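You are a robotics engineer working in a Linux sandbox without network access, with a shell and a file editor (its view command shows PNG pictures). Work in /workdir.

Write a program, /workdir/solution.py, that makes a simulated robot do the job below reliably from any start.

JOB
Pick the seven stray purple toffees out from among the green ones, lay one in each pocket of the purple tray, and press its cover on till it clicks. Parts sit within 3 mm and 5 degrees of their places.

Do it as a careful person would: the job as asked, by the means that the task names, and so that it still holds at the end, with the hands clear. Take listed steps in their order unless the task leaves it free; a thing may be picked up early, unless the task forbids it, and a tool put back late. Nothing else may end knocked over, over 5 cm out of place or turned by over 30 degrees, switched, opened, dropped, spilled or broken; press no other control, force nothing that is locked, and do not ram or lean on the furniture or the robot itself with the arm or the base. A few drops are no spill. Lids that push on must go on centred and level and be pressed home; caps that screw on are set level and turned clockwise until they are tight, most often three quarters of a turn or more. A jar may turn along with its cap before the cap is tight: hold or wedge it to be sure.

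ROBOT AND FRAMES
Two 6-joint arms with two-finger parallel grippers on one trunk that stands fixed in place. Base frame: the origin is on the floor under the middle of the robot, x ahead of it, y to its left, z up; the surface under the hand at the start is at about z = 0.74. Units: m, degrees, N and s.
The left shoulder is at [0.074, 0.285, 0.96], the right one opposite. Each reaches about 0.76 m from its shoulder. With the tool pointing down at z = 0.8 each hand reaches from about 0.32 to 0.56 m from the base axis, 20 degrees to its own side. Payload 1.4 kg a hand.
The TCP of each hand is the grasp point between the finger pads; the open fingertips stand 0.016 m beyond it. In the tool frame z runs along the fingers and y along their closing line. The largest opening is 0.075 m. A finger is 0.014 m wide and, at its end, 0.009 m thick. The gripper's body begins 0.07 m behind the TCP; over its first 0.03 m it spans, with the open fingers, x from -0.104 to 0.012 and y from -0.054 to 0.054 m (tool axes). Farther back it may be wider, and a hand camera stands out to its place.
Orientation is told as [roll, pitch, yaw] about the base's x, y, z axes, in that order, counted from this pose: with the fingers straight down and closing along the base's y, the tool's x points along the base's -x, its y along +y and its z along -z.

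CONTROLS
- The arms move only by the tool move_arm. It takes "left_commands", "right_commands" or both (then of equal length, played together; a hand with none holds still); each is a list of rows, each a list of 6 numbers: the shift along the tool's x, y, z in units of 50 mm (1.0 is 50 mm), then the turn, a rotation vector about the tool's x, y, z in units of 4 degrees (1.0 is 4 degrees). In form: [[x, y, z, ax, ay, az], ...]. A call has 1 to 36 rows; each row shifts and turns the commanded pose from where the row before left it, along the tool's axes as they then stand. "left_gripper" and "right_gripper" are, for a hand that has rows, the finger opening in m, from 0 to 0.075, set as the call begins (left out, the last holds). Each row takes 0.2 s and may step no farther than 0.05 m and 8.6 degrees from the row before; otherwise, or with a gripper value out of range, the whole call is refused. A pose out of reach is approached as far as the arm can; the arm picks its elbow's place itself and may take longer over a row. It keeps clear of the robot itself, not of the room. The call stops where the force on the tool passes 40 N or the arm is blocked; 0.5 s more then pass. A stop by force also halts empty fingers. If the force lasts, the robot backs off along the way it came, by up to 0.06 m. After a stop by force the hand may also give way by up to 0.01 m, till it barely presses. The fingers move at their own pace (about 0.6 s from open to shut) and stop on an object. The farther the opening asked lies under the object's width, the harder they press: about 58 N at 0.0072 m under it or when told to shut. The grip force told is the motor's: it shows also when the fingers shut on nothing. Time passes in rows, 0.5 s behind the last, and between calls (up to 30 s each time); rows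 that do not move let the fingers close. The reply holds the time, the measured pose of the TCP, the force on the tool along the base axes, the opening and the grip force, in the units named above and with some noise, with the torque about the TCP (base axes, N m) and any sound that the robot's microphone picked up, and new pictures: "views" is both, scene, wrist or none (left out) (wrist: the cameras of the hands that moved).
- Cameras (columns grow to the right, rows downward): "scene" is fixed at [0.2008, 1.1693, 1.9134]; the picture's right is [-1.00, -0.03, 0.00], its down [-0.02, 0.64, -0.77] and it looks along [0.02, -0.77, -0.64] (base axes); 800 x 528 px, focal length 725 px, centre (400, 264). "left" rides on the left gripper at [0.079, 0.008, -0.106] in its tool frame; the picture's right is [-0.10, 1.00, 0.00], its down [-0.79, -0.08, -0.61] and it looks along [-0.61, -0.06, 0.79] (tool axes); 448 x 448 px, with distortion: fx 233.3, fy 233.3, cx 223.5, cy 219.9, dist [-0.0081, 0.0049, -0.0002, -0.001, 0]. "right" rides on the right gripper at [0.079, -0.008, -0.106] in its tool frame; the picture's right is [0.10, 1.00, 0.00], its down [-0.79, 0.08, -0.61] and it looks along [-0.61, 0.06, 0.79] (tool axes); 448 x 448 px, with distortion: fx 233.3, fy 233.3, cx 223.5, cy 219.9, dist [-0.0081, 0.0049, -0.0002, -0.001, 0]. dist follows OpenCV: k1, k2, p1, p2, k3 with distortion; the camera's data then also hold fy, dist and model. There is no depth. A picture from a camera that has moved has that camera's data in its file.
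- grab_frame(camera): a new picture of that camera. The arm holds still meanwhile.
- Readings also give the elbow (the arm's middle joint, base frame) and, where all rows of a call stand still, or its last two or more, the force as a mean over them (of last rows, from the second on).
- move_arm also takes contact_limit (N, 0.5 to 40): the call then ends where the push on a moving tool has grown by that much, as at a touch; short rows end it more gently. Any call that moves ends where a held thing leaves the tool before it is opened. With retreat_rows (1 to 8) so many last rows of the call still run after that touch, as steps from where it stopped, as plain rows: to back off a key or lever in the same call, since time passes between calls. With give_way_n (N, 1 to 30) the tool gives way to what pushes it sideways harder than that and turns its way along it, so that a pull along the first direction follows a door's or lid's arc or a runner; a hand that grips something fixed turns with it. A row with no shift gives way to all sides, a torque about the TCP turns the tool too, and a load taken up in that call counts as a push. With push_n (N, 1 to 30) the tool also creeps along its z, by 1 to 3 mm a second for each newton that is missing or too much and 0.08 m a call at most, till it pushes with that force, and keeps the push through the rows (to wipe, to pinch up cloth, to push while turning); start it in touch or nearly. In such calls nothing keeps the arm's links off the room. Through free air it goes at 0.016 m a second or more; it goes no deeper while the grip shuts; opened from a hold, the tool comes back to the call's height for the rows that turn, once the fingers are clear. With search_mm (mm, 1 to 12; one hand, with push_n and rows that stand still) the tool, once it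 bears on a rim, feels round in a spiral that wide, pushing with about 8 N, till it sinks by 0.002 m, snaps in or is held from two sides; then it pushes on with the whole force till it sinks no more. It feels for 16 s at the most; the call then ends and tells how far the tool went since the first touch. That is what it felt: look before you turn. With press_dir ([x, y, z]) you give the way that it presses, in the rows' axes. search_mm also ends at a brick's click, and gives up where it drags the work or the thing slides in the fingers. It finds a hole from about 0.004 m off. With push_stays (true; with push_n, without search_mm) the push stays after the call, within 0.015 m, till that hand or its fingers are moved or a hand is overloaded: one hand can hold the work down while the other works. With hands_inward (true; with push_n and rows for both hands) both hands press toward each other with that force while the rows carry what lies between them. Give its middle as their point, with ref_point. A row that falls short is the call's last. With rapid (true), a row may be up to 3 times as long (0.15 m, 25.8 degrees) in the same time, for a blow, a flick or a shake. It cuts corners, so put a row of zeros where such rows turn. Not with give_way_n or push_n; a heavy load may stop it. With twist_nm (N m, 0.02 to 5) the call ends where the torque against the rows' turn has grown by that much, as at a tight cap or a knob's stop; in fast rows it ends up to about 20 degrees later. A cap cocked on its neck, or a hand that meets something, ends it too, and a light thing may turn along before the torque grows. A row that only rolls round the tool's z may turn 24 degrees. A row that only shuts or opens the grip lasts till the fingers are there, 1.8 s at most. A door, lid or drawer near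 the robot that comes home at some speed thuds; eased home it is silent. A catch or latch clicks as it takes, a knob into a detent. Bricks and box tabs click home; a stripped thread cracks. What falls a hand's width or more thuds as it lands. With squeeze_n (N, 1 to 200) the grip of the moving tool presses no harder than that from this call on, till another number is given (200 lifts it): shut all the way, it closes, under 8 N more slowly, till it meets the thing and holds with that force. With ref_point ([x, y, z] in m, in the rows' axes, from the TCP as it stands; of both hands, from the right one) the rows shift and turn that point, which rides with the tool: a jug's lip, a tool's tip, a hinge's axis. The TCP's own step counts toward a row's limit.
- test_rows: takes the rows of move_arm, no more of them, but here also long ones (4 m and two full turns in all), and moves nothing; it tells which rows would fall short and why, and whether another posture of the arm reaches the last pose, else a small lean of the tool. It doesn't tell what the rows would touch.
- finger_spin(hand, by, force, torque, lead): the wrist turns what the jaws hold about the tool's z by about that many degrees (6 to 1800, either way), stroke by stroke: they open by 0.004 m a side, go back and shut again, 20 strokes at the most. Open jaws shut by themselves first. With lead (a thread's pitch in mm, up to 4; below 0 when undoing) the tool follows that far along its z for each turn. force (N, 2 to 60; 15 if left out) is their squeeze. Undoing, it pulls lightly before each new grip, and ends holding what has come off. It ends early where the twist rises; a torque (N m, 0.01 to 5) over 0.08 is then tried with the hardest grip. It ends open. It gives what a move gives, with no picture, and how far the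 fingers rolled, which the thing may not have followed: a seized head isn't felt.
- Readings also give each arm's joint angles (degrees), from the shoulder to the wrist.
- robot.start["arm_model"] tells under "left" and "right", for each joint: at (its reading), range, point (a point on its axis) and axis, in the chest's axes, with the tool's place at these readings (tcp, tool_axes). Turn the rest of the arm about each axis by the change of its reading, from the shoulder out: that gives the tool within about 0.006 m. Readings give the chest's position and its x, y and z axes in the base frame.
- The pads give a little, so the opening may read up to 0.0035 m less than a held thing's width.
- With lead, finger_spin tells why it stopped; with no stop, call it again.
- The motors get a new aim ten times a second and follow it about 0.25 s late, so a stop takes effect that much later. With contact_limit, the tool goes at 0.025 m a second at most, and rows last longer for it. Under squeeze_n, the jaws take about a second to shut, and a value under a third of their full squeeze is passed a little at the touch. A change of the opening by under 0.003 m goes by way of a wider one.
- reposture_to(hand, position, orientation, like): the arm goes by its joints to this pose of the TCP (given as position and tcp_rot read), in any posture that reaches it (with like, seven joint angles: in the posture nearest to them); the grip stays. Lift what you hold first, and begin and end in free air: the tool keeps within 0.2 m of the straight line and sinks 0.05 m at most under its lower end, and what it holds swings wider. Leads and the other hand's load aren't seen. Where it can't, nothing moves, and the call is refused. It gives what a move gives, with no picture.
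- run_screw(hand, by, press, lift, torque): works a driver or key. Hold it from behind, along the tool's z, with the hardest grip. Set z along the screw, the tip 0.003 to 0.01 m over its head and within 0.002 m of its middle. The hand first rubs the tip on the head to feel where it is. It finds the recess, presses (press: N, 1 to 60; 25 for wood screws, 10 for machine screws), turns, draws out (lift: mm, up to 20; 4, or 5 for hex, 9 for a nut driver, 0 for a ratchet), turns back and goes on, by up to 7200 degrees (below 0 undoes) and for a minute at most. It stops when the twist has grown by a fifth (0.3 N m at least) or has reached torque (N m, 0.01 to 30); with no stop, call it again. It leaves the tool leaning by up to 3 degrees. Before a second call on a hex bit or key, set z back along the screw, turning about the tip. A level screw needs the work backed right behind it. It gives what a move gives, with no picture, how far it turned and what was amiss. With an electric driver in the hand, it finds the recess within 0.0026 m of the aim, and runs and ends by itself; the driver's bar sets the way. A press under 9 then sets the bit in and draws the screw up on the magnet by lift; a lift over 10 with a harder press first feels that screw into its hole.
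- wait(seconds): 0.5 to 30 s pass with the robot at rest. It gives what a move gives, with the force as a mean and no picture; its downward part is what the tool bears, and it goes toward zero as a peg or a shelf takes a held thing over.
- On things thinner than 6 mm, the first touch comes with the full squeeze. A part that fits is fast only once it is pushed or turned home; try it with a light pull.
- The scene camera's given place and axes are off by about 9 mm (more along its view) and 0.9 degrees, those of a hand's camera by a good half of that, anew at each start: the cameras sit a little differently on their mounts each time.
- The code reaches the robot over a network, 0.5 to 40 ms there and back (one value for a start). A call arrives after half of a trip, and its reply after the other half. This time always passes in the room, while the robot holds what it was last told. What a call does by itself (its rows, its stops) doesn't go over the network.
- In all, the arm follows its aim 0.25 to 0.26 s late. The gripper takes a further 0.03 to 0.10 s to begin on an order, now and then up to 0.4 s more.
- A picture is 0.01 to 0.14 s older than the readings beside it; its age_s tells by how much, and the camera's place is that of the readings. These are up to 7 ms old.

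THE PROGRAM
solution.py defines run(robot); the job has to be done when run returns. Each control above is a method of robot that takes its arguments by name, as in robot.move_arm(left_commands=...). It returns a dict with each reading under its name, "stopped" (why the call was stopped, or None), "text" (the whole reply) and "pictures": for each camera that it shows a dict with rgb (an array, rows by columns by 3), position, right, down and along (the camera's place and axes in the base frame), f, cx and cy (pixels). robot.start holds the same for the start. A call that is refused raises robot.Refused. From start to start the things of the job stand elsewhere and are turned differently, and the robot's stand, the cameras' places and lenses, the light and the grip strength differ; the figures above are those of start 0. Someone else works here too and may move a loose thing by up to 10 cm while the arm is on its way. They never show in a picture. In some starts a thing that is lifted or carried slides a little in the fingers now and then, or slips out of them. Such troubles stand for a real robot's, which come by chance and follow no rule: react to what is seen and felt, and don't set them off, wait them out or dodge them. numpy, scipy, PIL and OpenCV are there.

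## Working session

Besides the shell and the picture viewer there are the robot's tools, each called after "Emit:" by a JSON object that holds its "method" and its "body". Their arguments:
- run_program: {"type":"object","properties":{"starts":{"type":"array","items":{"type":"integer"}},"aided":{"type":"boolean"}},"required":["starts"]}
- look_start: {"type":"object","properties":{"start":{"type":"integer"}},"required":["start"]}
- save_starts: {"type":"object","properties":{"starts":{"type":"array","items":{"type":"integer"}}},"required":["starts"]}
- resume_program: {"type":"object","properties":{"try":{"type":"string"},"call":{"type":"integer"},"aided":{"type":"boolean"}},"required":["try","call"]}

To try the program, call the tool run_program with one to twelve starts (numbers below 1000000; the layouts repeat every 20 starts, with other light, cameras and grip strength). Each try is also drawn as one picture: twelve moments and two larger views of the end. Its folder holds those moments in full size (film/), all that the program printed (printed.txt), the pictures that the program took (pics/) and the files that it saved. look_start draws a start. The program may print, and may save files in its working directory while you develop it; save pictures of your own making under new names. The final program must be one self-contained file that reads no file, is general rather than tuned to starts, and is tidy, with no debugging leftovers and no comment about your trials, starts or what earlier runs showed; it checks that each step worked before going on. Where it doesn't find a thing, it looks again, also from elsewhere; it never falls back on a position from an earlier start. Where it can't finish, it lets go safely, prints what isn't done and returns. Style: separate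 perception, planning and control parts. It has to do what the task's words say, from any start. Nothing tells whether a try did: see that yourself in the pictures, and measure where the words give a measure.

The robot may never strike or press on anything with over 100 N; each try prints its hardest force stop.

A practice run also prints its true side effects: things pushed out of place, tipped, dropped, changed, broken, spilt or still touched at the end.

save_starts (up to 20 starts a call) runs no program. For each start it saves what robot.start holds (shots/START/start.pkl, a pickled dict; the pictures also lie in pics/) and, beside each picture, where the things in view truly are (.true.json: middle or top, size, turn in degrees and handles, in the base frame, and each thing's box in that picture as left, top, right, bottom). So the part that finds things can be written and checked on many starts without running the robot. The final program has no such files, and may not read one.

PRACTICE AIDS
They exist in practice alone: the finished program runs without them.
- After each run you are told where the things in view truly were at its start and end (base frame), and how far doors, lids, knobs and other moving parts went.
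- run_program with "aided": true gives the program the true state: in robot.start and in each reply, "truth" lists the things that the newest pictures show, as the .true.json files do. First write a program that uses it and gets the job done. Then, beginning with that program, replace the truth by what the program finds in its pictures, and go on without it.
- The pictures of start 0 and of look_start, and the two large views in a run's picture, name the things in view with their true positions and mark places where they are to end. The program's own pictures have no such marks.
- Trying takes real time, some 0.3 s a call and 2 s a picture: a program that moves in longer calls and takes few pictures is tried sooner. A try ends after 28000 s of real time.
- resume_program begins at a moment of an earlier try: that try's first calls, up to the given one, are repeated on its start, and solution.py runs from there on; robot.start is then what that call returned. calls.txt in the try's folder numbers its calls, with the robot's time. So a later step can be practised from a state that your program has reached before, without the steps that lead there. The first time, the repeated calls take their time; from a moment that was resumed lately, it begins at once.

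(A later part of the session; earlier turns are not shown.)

Emit:
{"method": "run_program", "body": {"starts": [121,127,151,147,150,157,141,148,153,156,142,155]}}

```text
start 121: the program ran to its end; ended at 934 s after 653 calls; force stops 0; side effects: none; picture: runs/049_start121/film.png
truly, at the start (base frame, m): tasting tray middle [0.253, -0.243, 0.747], turned -88.0 degrees; purple toffee middle [0.249, 0.159, 0.752], turned 159.0 degrees; purple toffee middle [0.212, 0.017, 0.752], turned 155.0 degrees; purple toffee middle [0.35, 0.177, 0.752], turned -24.0 degrees; purple toffee middle [0.314, 0.084, 0.752], turned 121.0 degrees; purple toffee middle [0.287, -0.052, 0.752], turned -96.0 degrees; purple toffee middle [0.405, 0.118, 0.752], turned -4.0 degrees; purple toffee middle [0.396, 0.005, 0.752], turned 170.0 degrees; tray cover middle [0.461, -0.261, 0.765], turned -79.0 degrees; green toffee middle [0.242, 0.057, 0.752], turned -119.0 degrees; green toffee middle [0.321, 0.032, 0.752], turned 80.0 degrees; green toffee middle [0.239, 0.109, 0.752], turned 64.0 degrees; green toffee middle [0.302, -0.001, 0.752], turned -100.0 degrees; low sweet bin middle [0.318, 0.061, 0.765], turned -103.0 degrees; green toffee middle [0.321, 0.136, 0.752], turned -109.0 degrees; green toffee middle [0.206, -0.047, 0.752], turned 86.0 degrees
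truly, at the end (base frame, m): tasting tray middle [0.275, -0.243, 0.747], turned -88.0 degrees; purple toffee middle [0.31, -0.197, 0.754], turned 92.0 degrees; purple toffee middle [0.239, -0.266, 0.754], turned 90.0 degrees; purple toffee middle [0.239, -0.178, 0.754], turned 93.0 degrees; purple toffee middle [0.312, -0.241, 0.754], turned 92.0 degrees; purple toffee middle [0.24, -0.311, 0.754], turned 93.0 degrees; purple toffee middle [0.24, -0.223, 0.754], turned -88.0 degrees; purple toffee middle [0.313, -0.286, 0.754], turned 92.0 degrees; tray cover middle [0.275, -0.243, 0.771], turned -89.0 degrees; green toffee middle [0.367, -0.088, 0.752], turned -107.0 degrees; lollipop sign middle [0.385, 0.34, 0.807], turned -90.0 degrees; stand post middle [0.293, 0.305, 0.795], turned -90.0 degrees; green toffee middle [0.381, -0.05, 0.752], turned 85.0 degrees; green toffee middle [0.206, -0.047, 0.752], turned 86.0 degrees; parts holder middle [0.338, 0.34, 0.75], turned -90.0 degrees; green toffee middle [0.302, -0.001, 0.752], turned -100.0 degrees
Done.

start 127: the program ran to its end; ended at 492 s after 364 calls; force stops 0; side effects: none; picture: runs/049_start127/film.png
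truly, at the start (base frame, m): tasting tray middle [0.335, -0.53, 0.747], turned -64.0 degrees; purple toffee middle [0.24, -0.134, 0.752], turned 172.0 degrees; purple toffee middle [0.235, -0.281, 0.752], turned 168.0 degrees; purple toffee middle [0.334, -0.094, 0.752], turned -11.0 degrees; purple toffee middle [0.319, -0.193, 0.752], turned 134.0 degrees; purple toffee middle [0.322, -0.331, 0.752], turned -83.0 degrees; purple toffee middle [0.401, -0.139, 0.752], turned 9.0 degrees; purple toffee middle [0.417, -0.252, 0.752], turned -177.0 degrees; tray cover middle [0.602, -0.401, 0.765], turned -100.0 degrees; stand post middle [0.343, 0.055, 0.795], turned -90.0 degrees; green toffee middle [0.408, -0.349, 0.752], turned -94.0 degrees; green toffee middle [0.413, -0.309, 0.752], turned 98.0 degrees; green toffee middle [0.326, -0.278, 0.752], turned -87.0 degrees; green toffee middle [0.242, -0.344, 0.752], turned 99.0 degrees; green toffee middle [0.255, -0.079, 0.752], turned -89.0 degrees; stand post middle [0.343, 0.125, 0.795], turned -90.0 degrees
truly, at the end (base frame, m): tasting tray middle [0.336, -0.53, 0.747], turned -64.0 degrees; purple toffee middle [0.294, -0.524, 0.754], turned 116.0 degrees; purple toffee middle [0.275, -0.486, 0.754], turned 117.0 degrees; purple toffee middle [0.347, -0.474, 0.754], turned -64.0 degrees; purple toffee middle [0.334, -0.604, 0.754], turned 116.0 degrees; purple toffee middle [0.313, -0.565, 0.754], turned -64.0 degrees; purple toffee middle [0.388, -0.553, 0.754], turned 116.0 degrees; purple toffee middle [0.368, -0.513, 0.754], turned 116.0 degrees; tray cover middle [0.336, -0.53, 0.771], turned -64.0 degrees; stand shelf middle [0.243, 0.315, 0.749], turned -90.0 degrees; green toffee middle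 [0.408, -0.349, 0.752], turned -94.0 degrees; stand base middle [0.368, 0.315, 0.753], turned -90.0 degrees; green toffee middle [0.242, -0.344, 0.752], turned 99.0 degrees; green toffee middle [0.413, -0.309, 0.752], turned 98.0 degrees; green toffee middle [0.325, -0.278, 0.752], turned -87.0 degrees; stand post middle [0.343, 0.125, 0.795], turned -90.0 degrees
Done.

start 151: the program ran to its end; ended at 768 s after 568 calls; force stops 0; side effects: none; picture: runs/049_start151/film.png
truly, at the start (base frame, m): tasting tray middle [0.277, -0.496, 0.747], turned -90.0 degrees; purple toffee middle [0.356, -0.102, 0.752], turned 162.0 degrees; purple toffee middle [0.325, -0.246, 0.752], turned 158.0 degrees; purple toffee middle [0.455, -0.079, 0.752], turned -21.0 degrees; purple toffee middle [0.423, -0.173, 0.752], turned 124.0 degrees; purple toffee middle [0.403, -0.31, 0.752], turned -93.0 degrees; purple toffee middle [0.514, -0.135, 0.752], turned -1.0 degrees; purple toffee middle [0.51, -0.249, 0.752], turned 173.0 degrees; tray cover middle [0.498, -0.56, 0.765], turned 108.0 degrees; stand post middle [0.343, 0.055, 0.795], turned -90.0 degrees; green toffee middle [0.38, -0.05, 0.752], turned -99.0 degrees; stand post middle [0.343, 0.125, 0.795], turned -90.0 degrees; green toffee middle [0.348, -0.152, 0.752], turned 67.0 degrees; lollipop sign middle [0.435, 0.09, 0.807], turned -90.0 degrees; parts holder middle [0.388, 0.09, 0.75], turned -90.0 degrees; green toffee middle [0.429, -0.122, 0.752], turned -106.0 degrees
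truly, at the end (base frame, m): tasting tray middle [0.277, -0.496, 0.747], turned -90.0 degrees; purple toffee middle [0.313, -0.452, 0.754], turned 90.0 degrees; purple toffee middle [0.241, -0.564, 0.754], turned 90.0 degrees; purple toffee middle [0.313, -0.539, 0.754], turned -88.0 degrees; purple toffee middle [0.314, -0.498, 0.754], turned 90.0 degrees; purple toffee middle [0.24, -0.474, 0.754], turned -90.0 degrees; purple toffee middle [0.24, -0.52, 0.754], turned 91.0 degrees; purple toffee middle [0.24, -0.428, 0.754], turned 90.0 degrees; tray cover middle [0.277, -0.496, 0.771], turned 90.0 degrees; green toffee middle [0.322, -0.309, 0.752], turned 89.0 degrees; stand shelf middle [0.243, 0.315, 0.749], turned -90.0 degrees; stand base middle [0.368, 0.315, 0.753], turned -90.0 degrees; green toffee middle [0.485, -0.343, 0.752], turned -104.0 degrees; green toffee middle [0.416, -0.258, 0.752], turned -97.0 degrees; green toffee middle [0.497, -0.304, 0.752], turned 88.0 degrees; stand post middle [0.343, 0.125, 0.795], turned -90.0 degrees
Done.

start 147: the program ran to its end; ended at 608 s after 442 calls; force stops 0; side effects: none; picture: runs/049_start147/film.png
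truly, at the start (base frame, m): tasting tray middle [0.335, -0.53, 0.747], turned -64.0 degrees; purple toffee middle [0.24, -0.134, 0.752], turned 172.0 degrees; purple toffee middle [0.235, -0.281, 0.752], turned 168.0 degrees; purple toffee middle [0.334, -0.094, 0.752], turned -11.0 degrees; purple toffee middle [0.319, -0.193, 0.752], turned 134.0 degrees; purple toffee middle [0.322, -0.331, 0.752], turned -83.0 degrees; purple toffee middle [0.401, -0.139, 0.752], turned 9.0 degrees; purple toffee middle [0.417, -0.252, 0.752], turned -177.0 degrees; tray cover middle [0.602, -0.401, 0.765], turned -100.0 degrees; stand post middle [0.343, 0.055, 0.795], turned -90.0 degrees; green toffee middle [0.255, -0.079, 0.752], turned -89.0 degrees; green toffee middle [0.315, -0.141, 0.752], turned -96.0 degrees; stand post middle [0.343, 0.125, 0.795], turned -90.0 degrees; green toffee middle [0.241, -0.185, 0.752], turned 77.0 degrees; green toffee middle [0.411, -0.086, 0.752], turned 91.0 degrees; lollipop sign middle [0.435, 0.09, 0.807], turned -90.0 degrees
truly, at the end (base frame, m): tasting tray middle [0.335, -0.53, 0.747], turned -64.0 degrees; purple toffee middle [0.292, -0.526, 0.754], turned 117.0 degrees; purple toffee middle [0.272, -0.485, 0.754], turned 116.0 degrees; purple toffee middle [0.332, -0.605, 0.754], turned -65.0 degrees; purple toffee middle [0.315, -0.564, 0.754], turned 116.0 degrees; purple toffee middle [0.387, -0.552, 0.754], turned -64.0 degrees; purple toffee middle [0.367, -0.513, 0.754], turned 115.0 degrees; purple toffee middle [0.347, -0.472, 0.754], turned 116.0 degrees; tray cover middle [0.335, -0.53, 0.771], turned -64.0 degrees; stand shelf middle [0.243, 0.315, 0.749], turned -90.0 degrees; green toffee middle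 [0.408, -0.349, 0.752], turned -94.0 degrees; stand base middle [0.368, 0.315, 0.753], turned -90.0 degrees; green toffee middle [0.242, -0.344, 0.752], turned 99.0 degrees; green toffee middle [0.413, -0.309, 0.752], turned 98.0 degrees; green toffee middle [0.326, -0.278, 0.752], turned -87.0 degrees; green toffee middle [0.338, -0.242, 0.752], turned 93.0 degrees
Done.

start 150: the program ran to its end; ended at 620 s after 463 calls; force stops 0; side effects: none; picture: runs/049_start150/film.png
truly, at the start (base frame, m): tasting tray middle [0.23, -0.278, 0.747], turned -94.0 degrees; purple toffee middle [0.248, 0.109, 0.752], turned 178.0 degrees; purple toffee middle [0.259, -0.037, 0.752], turned 174.0 degrees; purple toffee middle [0.338, 0.159, 0.752], turned -5.0 degrees; purple toffee middle [0.333, 0.059, 0.752], turned 140.0 degrees; purple toffee middle [0.351, -0.078, 0.752], turned -77.0 degrees; purple toffee middle [0.409, 0.121, 0.752], turned 15.0 degrees; purple toffee middle [0.437, 0.01, 0.752], turned -171.0 degrees; tray cover middle [0.527, -0.282, 0.765], turned 6.0 degrees; stand post middle [0.293, 0.375, 0.795], turned -90.0 degrees; lollipop sign middle [0.385, 0.34, 0.807], turned -90.0 degrees; stand post middle [0.293, 0.305, 0.795], turned -90.0 degrees; parts holder middle [0.338, 0.34, 0.75], turned -90.0 degrees; green toffee middle [0.273, -0.099, 0.752], turned 105.0 degrees; stand base middle [0.318, 0.565, 0.753], turned -90.0 degrees; green toffee middle [0.439, -0.087, 0.752], turned -88.0 degrees
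truly, at the end (base frame, m): tasting tray middle [0.257, -0.28, 0.747], turned -95.0 degrees; purple toffee middle [0.294, -0.282, 0.754], turned 85.0 degrees; purple toffee middle [0.289, -0.326, 0.754], turned 85.0 degrees; purple toffee middle [0.218, -0.297, 0.754], turned 85.0 degrees; purple toffee middle [0.297, -0.239, 0.754], turned 85.0 degrees; purple toffee middle [0.215, -0.344, 0.754], turned -95.0 degrees; purple toffee middle [0.222, -0.255, 0.754], turned 86.0 degrees; purple toffee middle [0.225, -0.211, 0.754], turned -94.0 degrees; tray cover middle [0.257, -0.28, 0.771], turned -95.0 degrees; stand post middle [0.293, 0.305, 0.795], turned -90.0 degrees; green toffee middle [0.275, -0.099, 0.752], turned 105.0 degrees; parts holder middle [0.338, 0.34, 0.75], turned -90.0 degrees; green toffee middle [0.441, -0.086, 0.752], turned -88.0 degrees; green toffee middle [0.351, -0.025, 0.752], turned -81.0 degrees; green toffee middle [0.441, -0.046, 0.752], turned 104.0 degrees; green toffee middle [0.275, 0.01, 0.752], turned -100.0 degrees
Done.

start 157: the program ran to its end; ended at 1202 s after 865 calls; force stops 0; side effects: none; picture: runs/049_start157/film.png
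truly, at the start (base frame, m): tasting tray middle [0.236, -0.256, 0.747], turned -91.0 degrees; purple toffee middle [0.205, 0.114, 0.752], turned 175.0 degrees; purple toffee middle [0.208, -0.033, 0.752], turned 171.0 degrees; purple toffee middle [0.296, 0.159, 0.752], turned -8.0 degrees; purple toffee middle [0.287, 0.059, 0.752], turned 137.0 degrees; purple toffee middle [0.298, -0.079, 0.752], turned -80.0 degrees; purple toffee middle [0.366, 0.117, 0.752], turned 12.0 degrees; purple toffee middle [0.388, 0.006, 0.752], turned -174.0 degrees; tray cover middle [0.459, -0.303, 0.765], turned -114.0 degrees; low sweet bin middle [0.297, 0.039, 0.765], turned -87.0 degrees; green toffee middle [0.308, 0.011, 0.752], turned 96.0 degrees; green toffee middle [0.225, 0.014, 0.752], turned -103.0 degrees; green toffee middle [0.208, 0.063, 0.752], turned 80.0 degrees; green toffee middle [0.28, 0.111, 0.752], turned -93.0 degrees; green toffee middle [0.298, -0.025, 0.752], turned -84.0 degrees; green toffee middle [0.364, 0.064, 0.752], turned -74.0 degrees
truly, at the end (base frame, m): tasting tray middle [0.274, -0.258, 0.747], turned -91.0 degrees; purple toffee middle [0.309, -0.258, 0.754], turned 89.0 degrees; purple toffee middle [0.239, -0.192, 0.754], turned 89.0 degrees; purple toffee middle [0.236, -0.324, 0.754], turned -90.0 degrees; purple toffee middle [0.309, -0.305, 0.754], turned 89.0 degrees; purple toffee middle [0.236, -0.28, 0.754], turned 90.0 degrees; purple toffee middle [0.309, -0.213, 0.754], turned 89.0 degrees; purple toffee middle [0.238, -0.234, 0.754], turned 89.0 degrees; tray cover middle [0.274, -0.258, 0.771], turned -91.0 degrees; green toffee middle [0.242, -0.095, 0.752], turned 102.0 degrees; green toffee middle [0.408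, -0.092, 0.752], turned -91.0 degrees; green toffee middle [0.411, -0.052, 0.752], turned 101.0 degrees; green toffee middle [0.322, -0.025, 0.752], turned -84.0 degrees; green toffee middle [0.332, 0.011, 0.752], turned 96.0 degrees; green toffee middle [0.249, 0.014, 0.752], turned -103.0 degrees; low sweet bin middle [0.321, 0.039, 0.765], turned -87.0 degrees
Trying again: no empty pocket is within reach
Trying again: no empty pocket is within reach
Trying again: no empty pocket is within reach
Done.

start 141: the program ran to its end; ended at 960 s after 678 calls; force stops 0; side effects: none; picture: runs/049_start141/film.png
truly, at the start (base frame, m): tasting tray middle [0.253, -0.243, 0.747], turned -88.0 degrees; purple toffee middle [0.249, 0.159, 0.752], turned 159.0 degrees; purple toffee middle [0.212, 0.017, 0.752], turned 155.0 degrees; purple toffee middle [0.35, 0.177, 0.752], turned -24.0 degrees; purple toffee middle [0.314, 0.084, 0.752], turned 121.0 degrees; purple toffee middle [0.287, -0.052, 0.752], turned -96.0 degrees; purple toffee middle [0.405, 0.118, 0.752], turned -4.0 degrees; purple toffee middle [0.396, 0.005, 0.752], turned 170.0 degrees; tray cover middle [0.461, -0.261, 0.765], turned -79.0 degrees; green toffee middle [0.302, -0.001, 0.752], turned -100.0 degrees; green toffee middle [0.242, 0.057, 0.752], turned -119.0 degrees; green toffee middle [0.321, 0.032, 0.752], turned 80.0 degrees; low sweet bin middle [0.318, 0.061, 0.765], turned -103.0 degrees; green toffee middle [0.239, 0.109, 0.752], turned 64.0 degrees; green toffee middle [0.206, -0.047, 0.752], turned 86.0 degrees; green toffee middle [0.321, 0.136, 0.752], turned -109.0 degrees
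truly, at the end (base frame, m): tasting tray middle [0.273, -0.244, 0.747], turned -88.0 degrees; purple toffee middle [0.308, -0.199, 0.754], turned 91.0 degrees; purple toffee middle [0.239, -0.311, 0.754], turned 92.0 degrees; purple toffee middle [0.238, -0.267, 0.754], turned -87.0 degrees; purple toffee middle [0.31, -0.244, 0.754], turned 92.0 degrees; purple toffee middle [0.236, -0.222, 0.754], turned 92.0 degrees; purple toffee middle [0.235, -0.179, 0.754], turned -88.0 degrees; purple toffee middle [0.309, -0.287, 0.754], turned 93.0 degrees; tray cover middle [0.273, -0.244, 0.771], turned -88.0 degrees; green toffee middle [0.367, -0.089, 0.752], turned -107.0 degrees; green toffee middle [0.381, -0.051, 0.752], turned 85.0 degrees; green toffee middle [0.206, -0.047, 0.752], turned 86.0 degrees; green toffee middle [0.302, -0.002, 0.752], turned -100.0 degrees; green toffee middle [0.277, 0.208, 0.752], turned -102.0 degrees; green toffee middle [0.322, 0.031, 0.752], turned 80.0 degrees; low sweet bin middle [0.318, 0.06, 0.765], turned -103.0 degrees
Done.

start 148: the program ran to its end; ended at 764 s after 542 calls; force stops 0; side effects: none; picture: runs/049_start148/film.png
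truly, at the start (base frame, m): tasting tray middle [0.25, -0.301, 0.747], turned -80.0 degrees; purple toffee middle [0.303, 0.105, 0.752], turned 172.0 degrees; purple toffee middle [0.297, -0.041, 0.752], turned 168.0 degrees; purple toffee middle [0.397, 0.145, 0.752], turned -11.0 degrees; purple toffee middle [0.382, 0.046, 0.752], turned 134.0 degrees; purple toffee middle [0.385, -0.092, 0.752], turned -83.0 degrees; purple toffee middle [0.464, 0.099, 0.752], turned 9.0 degrees; purple toffee middle [0.479, -0.014, 0.752], turned -177.0 degrees; tray cover middle [0.513, -0.289, 0.765], turned 28.0 degrees; stand post middle [0.293, 0.375, 0.795], turned -90.0 degrees; lollipop sign middle [0.385, 0.34, 0.807], turned -90.0 degrees; stand post middle [0.293, 0.305, 0.795], turned -90.0 degrees; parts holder middle [0.338, 0.34, 0.75], turned -90.0 degrees; green toffee middle [0.304, -0.105, 0.752], turned 99.0 degrees; stand base middle [0.318, 0.565, 0.753], turned -90.0 degrees; stand shelf middle [0.193, 0.565, 0.749], turned -90.0 degrees
truly, at the end (base frame, m): tasting tray middle [0.278, -0.296, 0.747], turned -80.0 degrees; purple toffee middle [0.307, -0.246, 0.754], turned 102.0 degrees; purple toffee middle [0.253, -0.368, 0.754], turned 100.0 degrees; purple toffee middle [0.246, -0.325, 0.754], turned 100.0 degrees; purple toffee middle [0.313, -0.29, 0.754], turned 97.0 degrees; purple toffee middle [0.238, -0.281, 0.754], turned 99.0 degrees; purple toffee middle [0.23, -0.237, 0.754], turned -80.0 degrees; purple toffee middle [0.322, -0.333, 0.754], turned 101.0 degrees; tray cover middle [0.278, -0.296, 0.771], turned -80.0 degrees; stand post middle [0.293, 0.375, 0.795], turned -90.0 degrees; lollipop sign middle [0.385, 0.34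, 0.807], turned -90.0 degrees; stand post middle [0.293, 0.305, 0.795], turned -90.0 degrees; green toffee middle [0.301, -0.104, 0.752], turned 98.0 degrees; parts holder middle [0.338, 0.34, 0.75], turned -90.0 degrees; green toffee middle [0.467, -0.112, 0.752], turned -95.0 degrees; stand base middle [0.318, 0.565, 0.753], turned -90.0 degrees
Done.

start 153: the program ran to its end; ended at 1167 s after 773 calls; force stops 1, the hardest at 40 N; side effects: none; picture: runs/049_start153/film.png
truly, at the start (base frame, m): tasting tray middle [0.246, -0.289, 0.747], turned -77.0 degrees; purple toffee middle [0.188, 0.124, 0.752], turned 177.0 degrees; purple toffee middle [0.195, -0.023, 0.752], turned 173.0 degrees; purple toffee middle [0.278, 0.172, 0.752], turned -6.0 degrees; purple toffee middle [0.272, 0.072, 0.752], turned 139.0 degrees; purple toffee middle [0.287, -0.065, 0.752], turned -78.0 degrees; purple toffee middle [0.349, 0.133, 0.752], turned 14.0 degrees; purple toffee middle [0.374, 0.021, 0.752], turned -172.0 degrees; tray cover middle [0.506, -0.282, 0.765], turned -42.0 degrees; green toffee middle [0.295, 0.025, 0.752], turned 98.0 degrees; green toffee middle [0.286, -0.012, 0.752], turned -82.0 degrees; low sweet bin middle [0.282, 0.052, 0.765], turned -85.0 degrees; green toffee middle [0.211, 0.025, 0.752], turned -101.0 degrees; green toffee middle [0.349, 0.079, 0.752], turned -72.0 degrees; green toffee middle [0.193, 0.073, 0.752], turned 82.0 degrees; green toffee middle [0.263, 0.123, 0.752], turned -91.0 degrees
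truly, at the end (base frame, m): tasting tray middle [0.275, -0.283, 0.747], turned -77.0 degrees; purple toffee middle [0.31, -0.275, 0.754], turned 101.0 degrees; purple toffee middle [0.243, -0.301, 0.759], turned -77.0 degrees; purple toffee middle [0.32, -0.319, 0.754], turned 104.0 degrees; purple toffee middle [0.299, -0.233, 0.754], turned 103.0 degrees; purple toffee middle [0.236, -0.271, 0.754], turned -77.0 degrees; purple toffee middle [0.226, -0.225, 0.754], turned 103.0 degrees; purple toffee middle [0.255, -0.356, 0.754], turned 103.0 degrees; tray cover middle [0.275, -0.283, 0.771], turned -77.0 degrees; stand post middle [0.293, 0.375, 0.795], turned -90.0 degrees; lollipop sign middle [0.385, 0.34, 0.807], turned -90.0 degrees; stand post middle [0.293, 0.305, 0.795], turned -90.0 degrees; green toffee middle [0.239, -0.081, 0.752], turned 104.0 degrees; parts holder middle [0.338, 0.34, 0.75], turned -90.0 degrees; green toffee middle [0.405, -0.072, 0.752], turned -89.0 degrees; green toffee middle [0.407, -0.032, 0.752], turned 103.0 degrees
Trying again: the grip missed
Trying again: no more purple toffees are to be seen
Trying again: no more purple toffees are to be seen
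Not done: the cover is on, but 1 toffees may lie off centre.

start 156: the program ran to its end; ended at 978 s after 686 calls; force stops 0; side effects: none; picture: runs/049_start156/film.png
truly, at the start (base frame, m): tasting tray middle [0.24, -0.27, 0.747], turned -88.0 degrees; purple toffee middle [0.217, 0.1, 0.752], turned 175.0 degrees; purple toffee middle [0.22, -0.047, 0.752], turned 171.0 degrees; purple toffee middle [0.309, 0.145, 0.752], turned -8.0 degrees; purple toffee middle [0.299, 0.045, 0.752], turned 137.0 degrees; purple toffee middle [0.31, -0.092, 0.752], turned -80.0 degrees; purple toffee middle [0.378, 0.103, 0.752], turned 12.0 degrees; purple toffee middle [0.4, -0.009, 0.752], turned -174.0 degrees; tray cover middle [0.443, -0.309, 0.765], turned -98.0 degrees; green toffee middle [0.237, 0.0, 0.752], turned -103.0 degrees; green toffee middle [0.321, -0.003, 0.752], turned 96.0 degrees; low sweet bin middle [0.309, 0.025, 0.765], turned -87.0 degrees; green toffee middle [0.311, -0.039, 0.752], turned -84.0 degrees; green toffee middle [0.221, 0.049, 0.752], turned 80.0 degrees; green toffee middle [0.292, 0.097, 0.752], turned -93.0 degrees; green toffee middle [0.377, 0.05, 0.752], turned -74.0 degrees
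truly, at the end (base frame, m): tasting tray middle [0.255, -0.269, 0.747], turned -88.0 degrees; purple toffee middle [0.292, -0.314, 0.754], turned 92.0 degrees; purple toffee middle [0.289, -0.223, 0.754], turned 92.0 degrees; purple toffee middle [0.219, -0.292, 0.754], turned 94.0 degrees; purple toffee middle [0.292, -0.269, 0.754], turned 92.0 degrees; purple toffee middle [0.217, -0.204, 0.754], turned -86.0 degrees; purple toffee middle [0.221, -0.336, 0.754], turned 92.0 degrees; purple toffee middle [0.217, -0.249, 0.754], turned -88.0 degrees; tray cover middle [0.255, -0.269, 0.771], turned -88.0 degrees; stand post middle [0.293, 0.375, 0.795], turned -90.0 degrees; green toffee middle [0.247, -0.11, 0.752], turned 102.0 degrees; lollipop sign middle [0.385, 0.34, 0.807], turned -90.0 degrees; stand post middle [0.293, 0.305, 0.795], turned -90.0 degrees; green toffee middle [0.413, -0.105, 0.752], turned -91.0 degrees; parts holder middle [0.338, 0.34, 0.75], turned -90.0 degrees; green toffee middle [0.326, -0.039, 0.752], turned -83.0 degrees
Done.

start 142: the program ran to its end; ended at 1489 s after 992 calls; force stops 0; side effects: none; picture: runs/049_start142/film.png
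truly, at the start (base frame, m): tasting tray middle [0.268, -0.294, 0.747], turned -89.0 degrees; purple toffee middle [0.244, 0.125, 0.752], turned 176.0 degrees; purple toffee middle [0.25, -0.022, 0.752], turned 172.0 degrees; purple toffee middle [0.335, 0.171, 0.752], turned -7.0 degrees; purple toffee middle [0.327, 0.072, 0.752], turned 138.0 degrees; purple toffee middle [0.341, -0.066, 0.752], turned -79.0 degrees; purple toffee middle [0.405, 0.131, 0.752], turned 13.0 degrees; purple toffee middle [0.429, 0.02, 0.752], turned -173.0 degrees; tray cover middle [0.507, -0.297, 0.765], turned 129.0 degrees; green toffee middle [0.266, 0.025, 0.752], turned -102.0 degrees; green toffee middle [0.249, 0.074, 0.752], turned 81.0 degrees; green toffee middle [0.35, 0.024, 0.752], turned 97.0 degrees; low sweet bin middle [0.338, 0.051, 0.765], turned -86.0 degrees; green toffee middle [0.34, -0.013, 0.752], turned -83.0 degrees; green toffee middle [0.319, 0.123, 0.752], turned -92.0 degrees; green toffee middle [0.263, -0.085, 0.752], turned 103.0 degrees
truly, at the end (base frame, m): tasting tray middle [0.268, -0.294, 0.747], turned -89.0 degrees; purple toffee middle [0.305, -0.337, 0.754], turned 90.0 degrees; purple toffee middle [0.304, -0.248, 0.754], turned 89.0 degrees; purple toffee middle [0.231, -0.318, 0.754], turned -89.0 degrees; purple toffee middle [0.304, -0.292, 0.754], turned 90.0 degrees; purple toffee middle [0.232, -0.27, 0.754], turned -89.0 degrees; purple toffee middle [0.231, -0.359, 0.754], turned -89.0 degrees; purple toffee middle [0.231, -0.228, 0.754], turned 90.0 degrees; tray cover middle [0.268, -0.294, 0.771], turned 90.0 degrees; stand post middle [0.293, 0.375, 0.795], turned -90.0 degrees; lollipop sign middle [0.385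, 0.34, 0.807], turned -90.0 degrees; stand post middle [0.293, 0.305, 0.795], turned -90.0 degrees; parts holder middle [0.338, 0.34, 0.75], turned -90.0 degrees; green toffee middle [0.262, -0.085, 0.752], turned 103.0 degrees; stand base middle [0.318, 0.565, 0.753], turned -90.0 degrees; green toffee middle [0.428, -0.078, 0.752], turned -90.0 degrees
Trying again: no empty pocket is within reach
Trying again: the fingers met something
Trying again: the fingers met something
Done.

start 155: the program ran to its end; ended at 730 s after 520 calls; force stops 0; side effects: none; picture: runs/049_start155/film.png
truly, at the start (base frame, m): tasting tray middle [0.287, -0.291, 0.747], turned -88.0 degrees; purple toffee middle [0.254, 0.125, 0.752], turned 176.0 degrees; purple toffee middle [0.258, -0.022, 0.752], turned 172.0 degrees; purple toffee middle [0.345, 0.171, 0.752], turned -7.0 degrees; purple toffee middle [0.336, 0.072, 0.752], turned 138.0 degrees; purple toffee middle [0.349, -0.066, 0.752], turned -79.0 degrees; purple toffee middle [0.415, 0.131, 0.752], turned 13.0 degrees; purple toffee middle [0.438, 0.019, 0.752], turned -173.0 degrees; tray cover middle [0.551, -0.258, 0.765], turned -154.0 degrees; green toffee middle [0.275, 0.026, 0.752], turned -102.0 degrees; green toffee middle [0.258, 0.075, 0.752], turned 81.0 degrees; green toffee middle [0.349, -0.013, 0.752], turned -83.0 degrees; green toffee middle [0.27, -0.084, 0.752], turned 103.0 degrees; green toffee middle [0.358, 0.024, 0.752], turned 97.0 degrees; low sweet bin middle [0.347, 0.051, 0.765], turned -86.0 degrees; green toffee middle [0.329, 0.123, 0.752], turned -92.0 degrees
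truly, at the end (base frame, m): tasting tray middle [0.286, -0.291, 0.747], turned -88.0 degrees; purple toffee middle [0.321, -0.246, 0.754], turned 92.0 degrees; purple toffee middle [0.249, -0.27, 0.754], turned 93.0 degrees; purple toffee middle [0.325, -0.334, 0.754], turned -89.0 degrees; purple toffee middle [0.323, -0.291, 0.754], turned 92.0 degrees; purple toffee middle [0.25, -0.314, 0.754], turned -87.0 degrees; purple toffee middle [0.252, -0.36, 0.754], turned -89.0 degrees; purple toffee middle [0.247, -0.225, 0.754], turned -88.0 degrees; tray cover middle [0.286, -0.291, 0.771], turned 92.0 degrees; lollipop sign middle [0.385, 0.34, 0.807], turned -90.0 degrees; stand post middle [0.293, 0.305, 0.795], turned -90.0 degrees; parts holder middle [0.338, 0.34, 0.75], turned -90.0 degrees; green toffee middle [0.269, -0.084, 0.752], turned 103.0 degrees; green toffee middle [0.435, -0.079, 0.752], turned -90.0 degrees; green toffee middle [0.438, -0.039, 0.752], turned 102.0 degrees; green toffee middle [0.348, -0.013, 0.752], turned -83.0 degrees
Done.
```

```bash
cd /workdir; grep -n "CENTRE\|PINCH\|SLIDE BACK\|POCKETS\|RELEASED\|stopped\|NEXT\|ASTRAY\|misfit\|tray draw\|bin draw" runs/049_start153/trace.txt | sed -E 's/persist>//' | cut -c1-260
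```

```text
10:   # POCKETS [0, 1, 2, 3, 4, 5, 6] [] []
13:   # tray draw 28.36 [31.14  7.36]
38:   # POCKETS [0, 1, 2, 3, 4, 5, 6] [] []
39:   # tray draw 57.07 False
59:   # bin draw right [36.84  3.42]
74:   # NEXT [234.26 -23.4  749.26] 173.69 0
140:   # misfit [-0.08 -0.46  5.86] way 180.0 lean -9.6 tips 2.53
143:   # RELEASED 2
147:   # NEXT [318.51 -63.89 749.72] 102.6 0
155:   # NEXT [299.99  72.37 751.18] 139.78 0
207:   # misfit [-0.57 -0.11  7.29] way 180.0 lean 8.11 tips 1.49
210:   # RELEASED 4
214:   # NEXT [218.38 121.9  750.21] 178.15 0
222:   # NEXT [410.39  27.36 748.94] 8.27 0
293:   # misfit [0.98 0.9  8.7 ] way -0.0 lean -4.74 tips 3.42
296:   # RELEASED 3
300:   # NEXT [304.93 176.3  748.16] 174.42 0
308:   # NEXT [380.61 137.76 747.49] 13.47 0
317:   # NEXT [317.97 -65.95 749.72] 102.28 1
396:   # NEXT [297.6   71.25 752.  ] 95.31 0
471:   # misfit [0.89 0.03 5.26] way 180.0 lean -9.39 tips 1.31
474:   # RELEASED 1
478:   # NEXT [219.98 122.27 750.21] 177.9 1
548:   # misfit [ 0.26 -0.18  5.35] way -0.0 lean 8.09 tips 2.47
551:   # RELEASED 5
555:   # NEXT [309.69 179.25 748.16] 174.37 1
618:   # NEXT [405.62  23.03 752.  ] -85.38 0
681:   # misfit [-0.41  0.3   4.09] way 180.0 lean 1.01 tips 1.1
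684:   # RELEASED 6
688:   # NEXT [378.42 139.88 747.49] 14.21 1
750:   # NEXT [298.4   69.28 752.  ] 95.8 0
760:   # NEXT [300.97  70.56 752.  ] 95.48 1
835:   # misfit [ 0.66 -0.36  5.7 ] way 180.0 lean -9.71 tips 1.55
838:   # RELEASED 0
859:   # POCKETS [] [0, 1, 2, 3, 4, 5, 6] []
885:   # POCKETS [] [0, 1, 2, 3, 4, 5, 6] []
896:   # CENTRE 3 -5.0 [ 0.    0.87 15.36]
923:   # PINCH 0.0 29.7
963:   # CENTRE 1 -10.0 [ 0.    1.74 15.8 ]
993:   # PINCH 0.0 25.9
1005:   # PINCH -1.5 30.7
1045:   # CENTRE 5 -5.0 [ 0.    0.87 15.36]
1072:   # PINCH 0.0 29.7
1112:   # POCKETS [] [0, 1, 2, 3, 4, 5, 6] [2]
1116:   # POCKETS [] [0, 1, 2, 3, 4, 5, 6] [2]
1121:   # POCKETS [] [0, 1, 2, 3, 4, 5, 6] [2]
1125:   # POCKETS [] [0, 1, 2, 3, 4, 5, 6] [2]
1141:   # NEXT [ 239.68 -305.23  766.51] 103.56 0
1177:610 898.2 centre_toffees>move_on>fill_pocket>pick>grip r [0.2366, -0.2999, 0.7803] [3.7, 12.5, 13.2] F[-1.0, -0.1, 0.5] w0.0193 g3.1 stopped in row 1 (right hand): the force on the tool passed its limit at 40 N (the readings are from after the stop); the 
1196:   # POCKETS [] [0, 1, 3, 4, 5, 6] [2]
1200:   # POCKETS [] [0, 1, 3, 4, 5, 6] [2]
1204:   # POCKETS [] [0, 1, 3, 4, 5, 6] [2]
1209:   # POCKETS [] [0, 1, 3, 4, 5, 6] [2]
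1316:   # POCKETS [] [0, 1, 3, 4, 5, 6] [2]
1320:   # POCKETS [] [0, 1, 3, 4, 5, 6] [2]
1325:   # POCKETS [] [0, 1, 3, 4, 5, 6] [2]
1329:   # POCKETS [] [0, 1, 3, 4, 5, 6] [2]
1431:   # POCKETS [] [0, 1, 3, 4, 5, 6] [2]
1436:   # POCKETS [] [0, 1, 2, 3, 4, 5, 6] []
```

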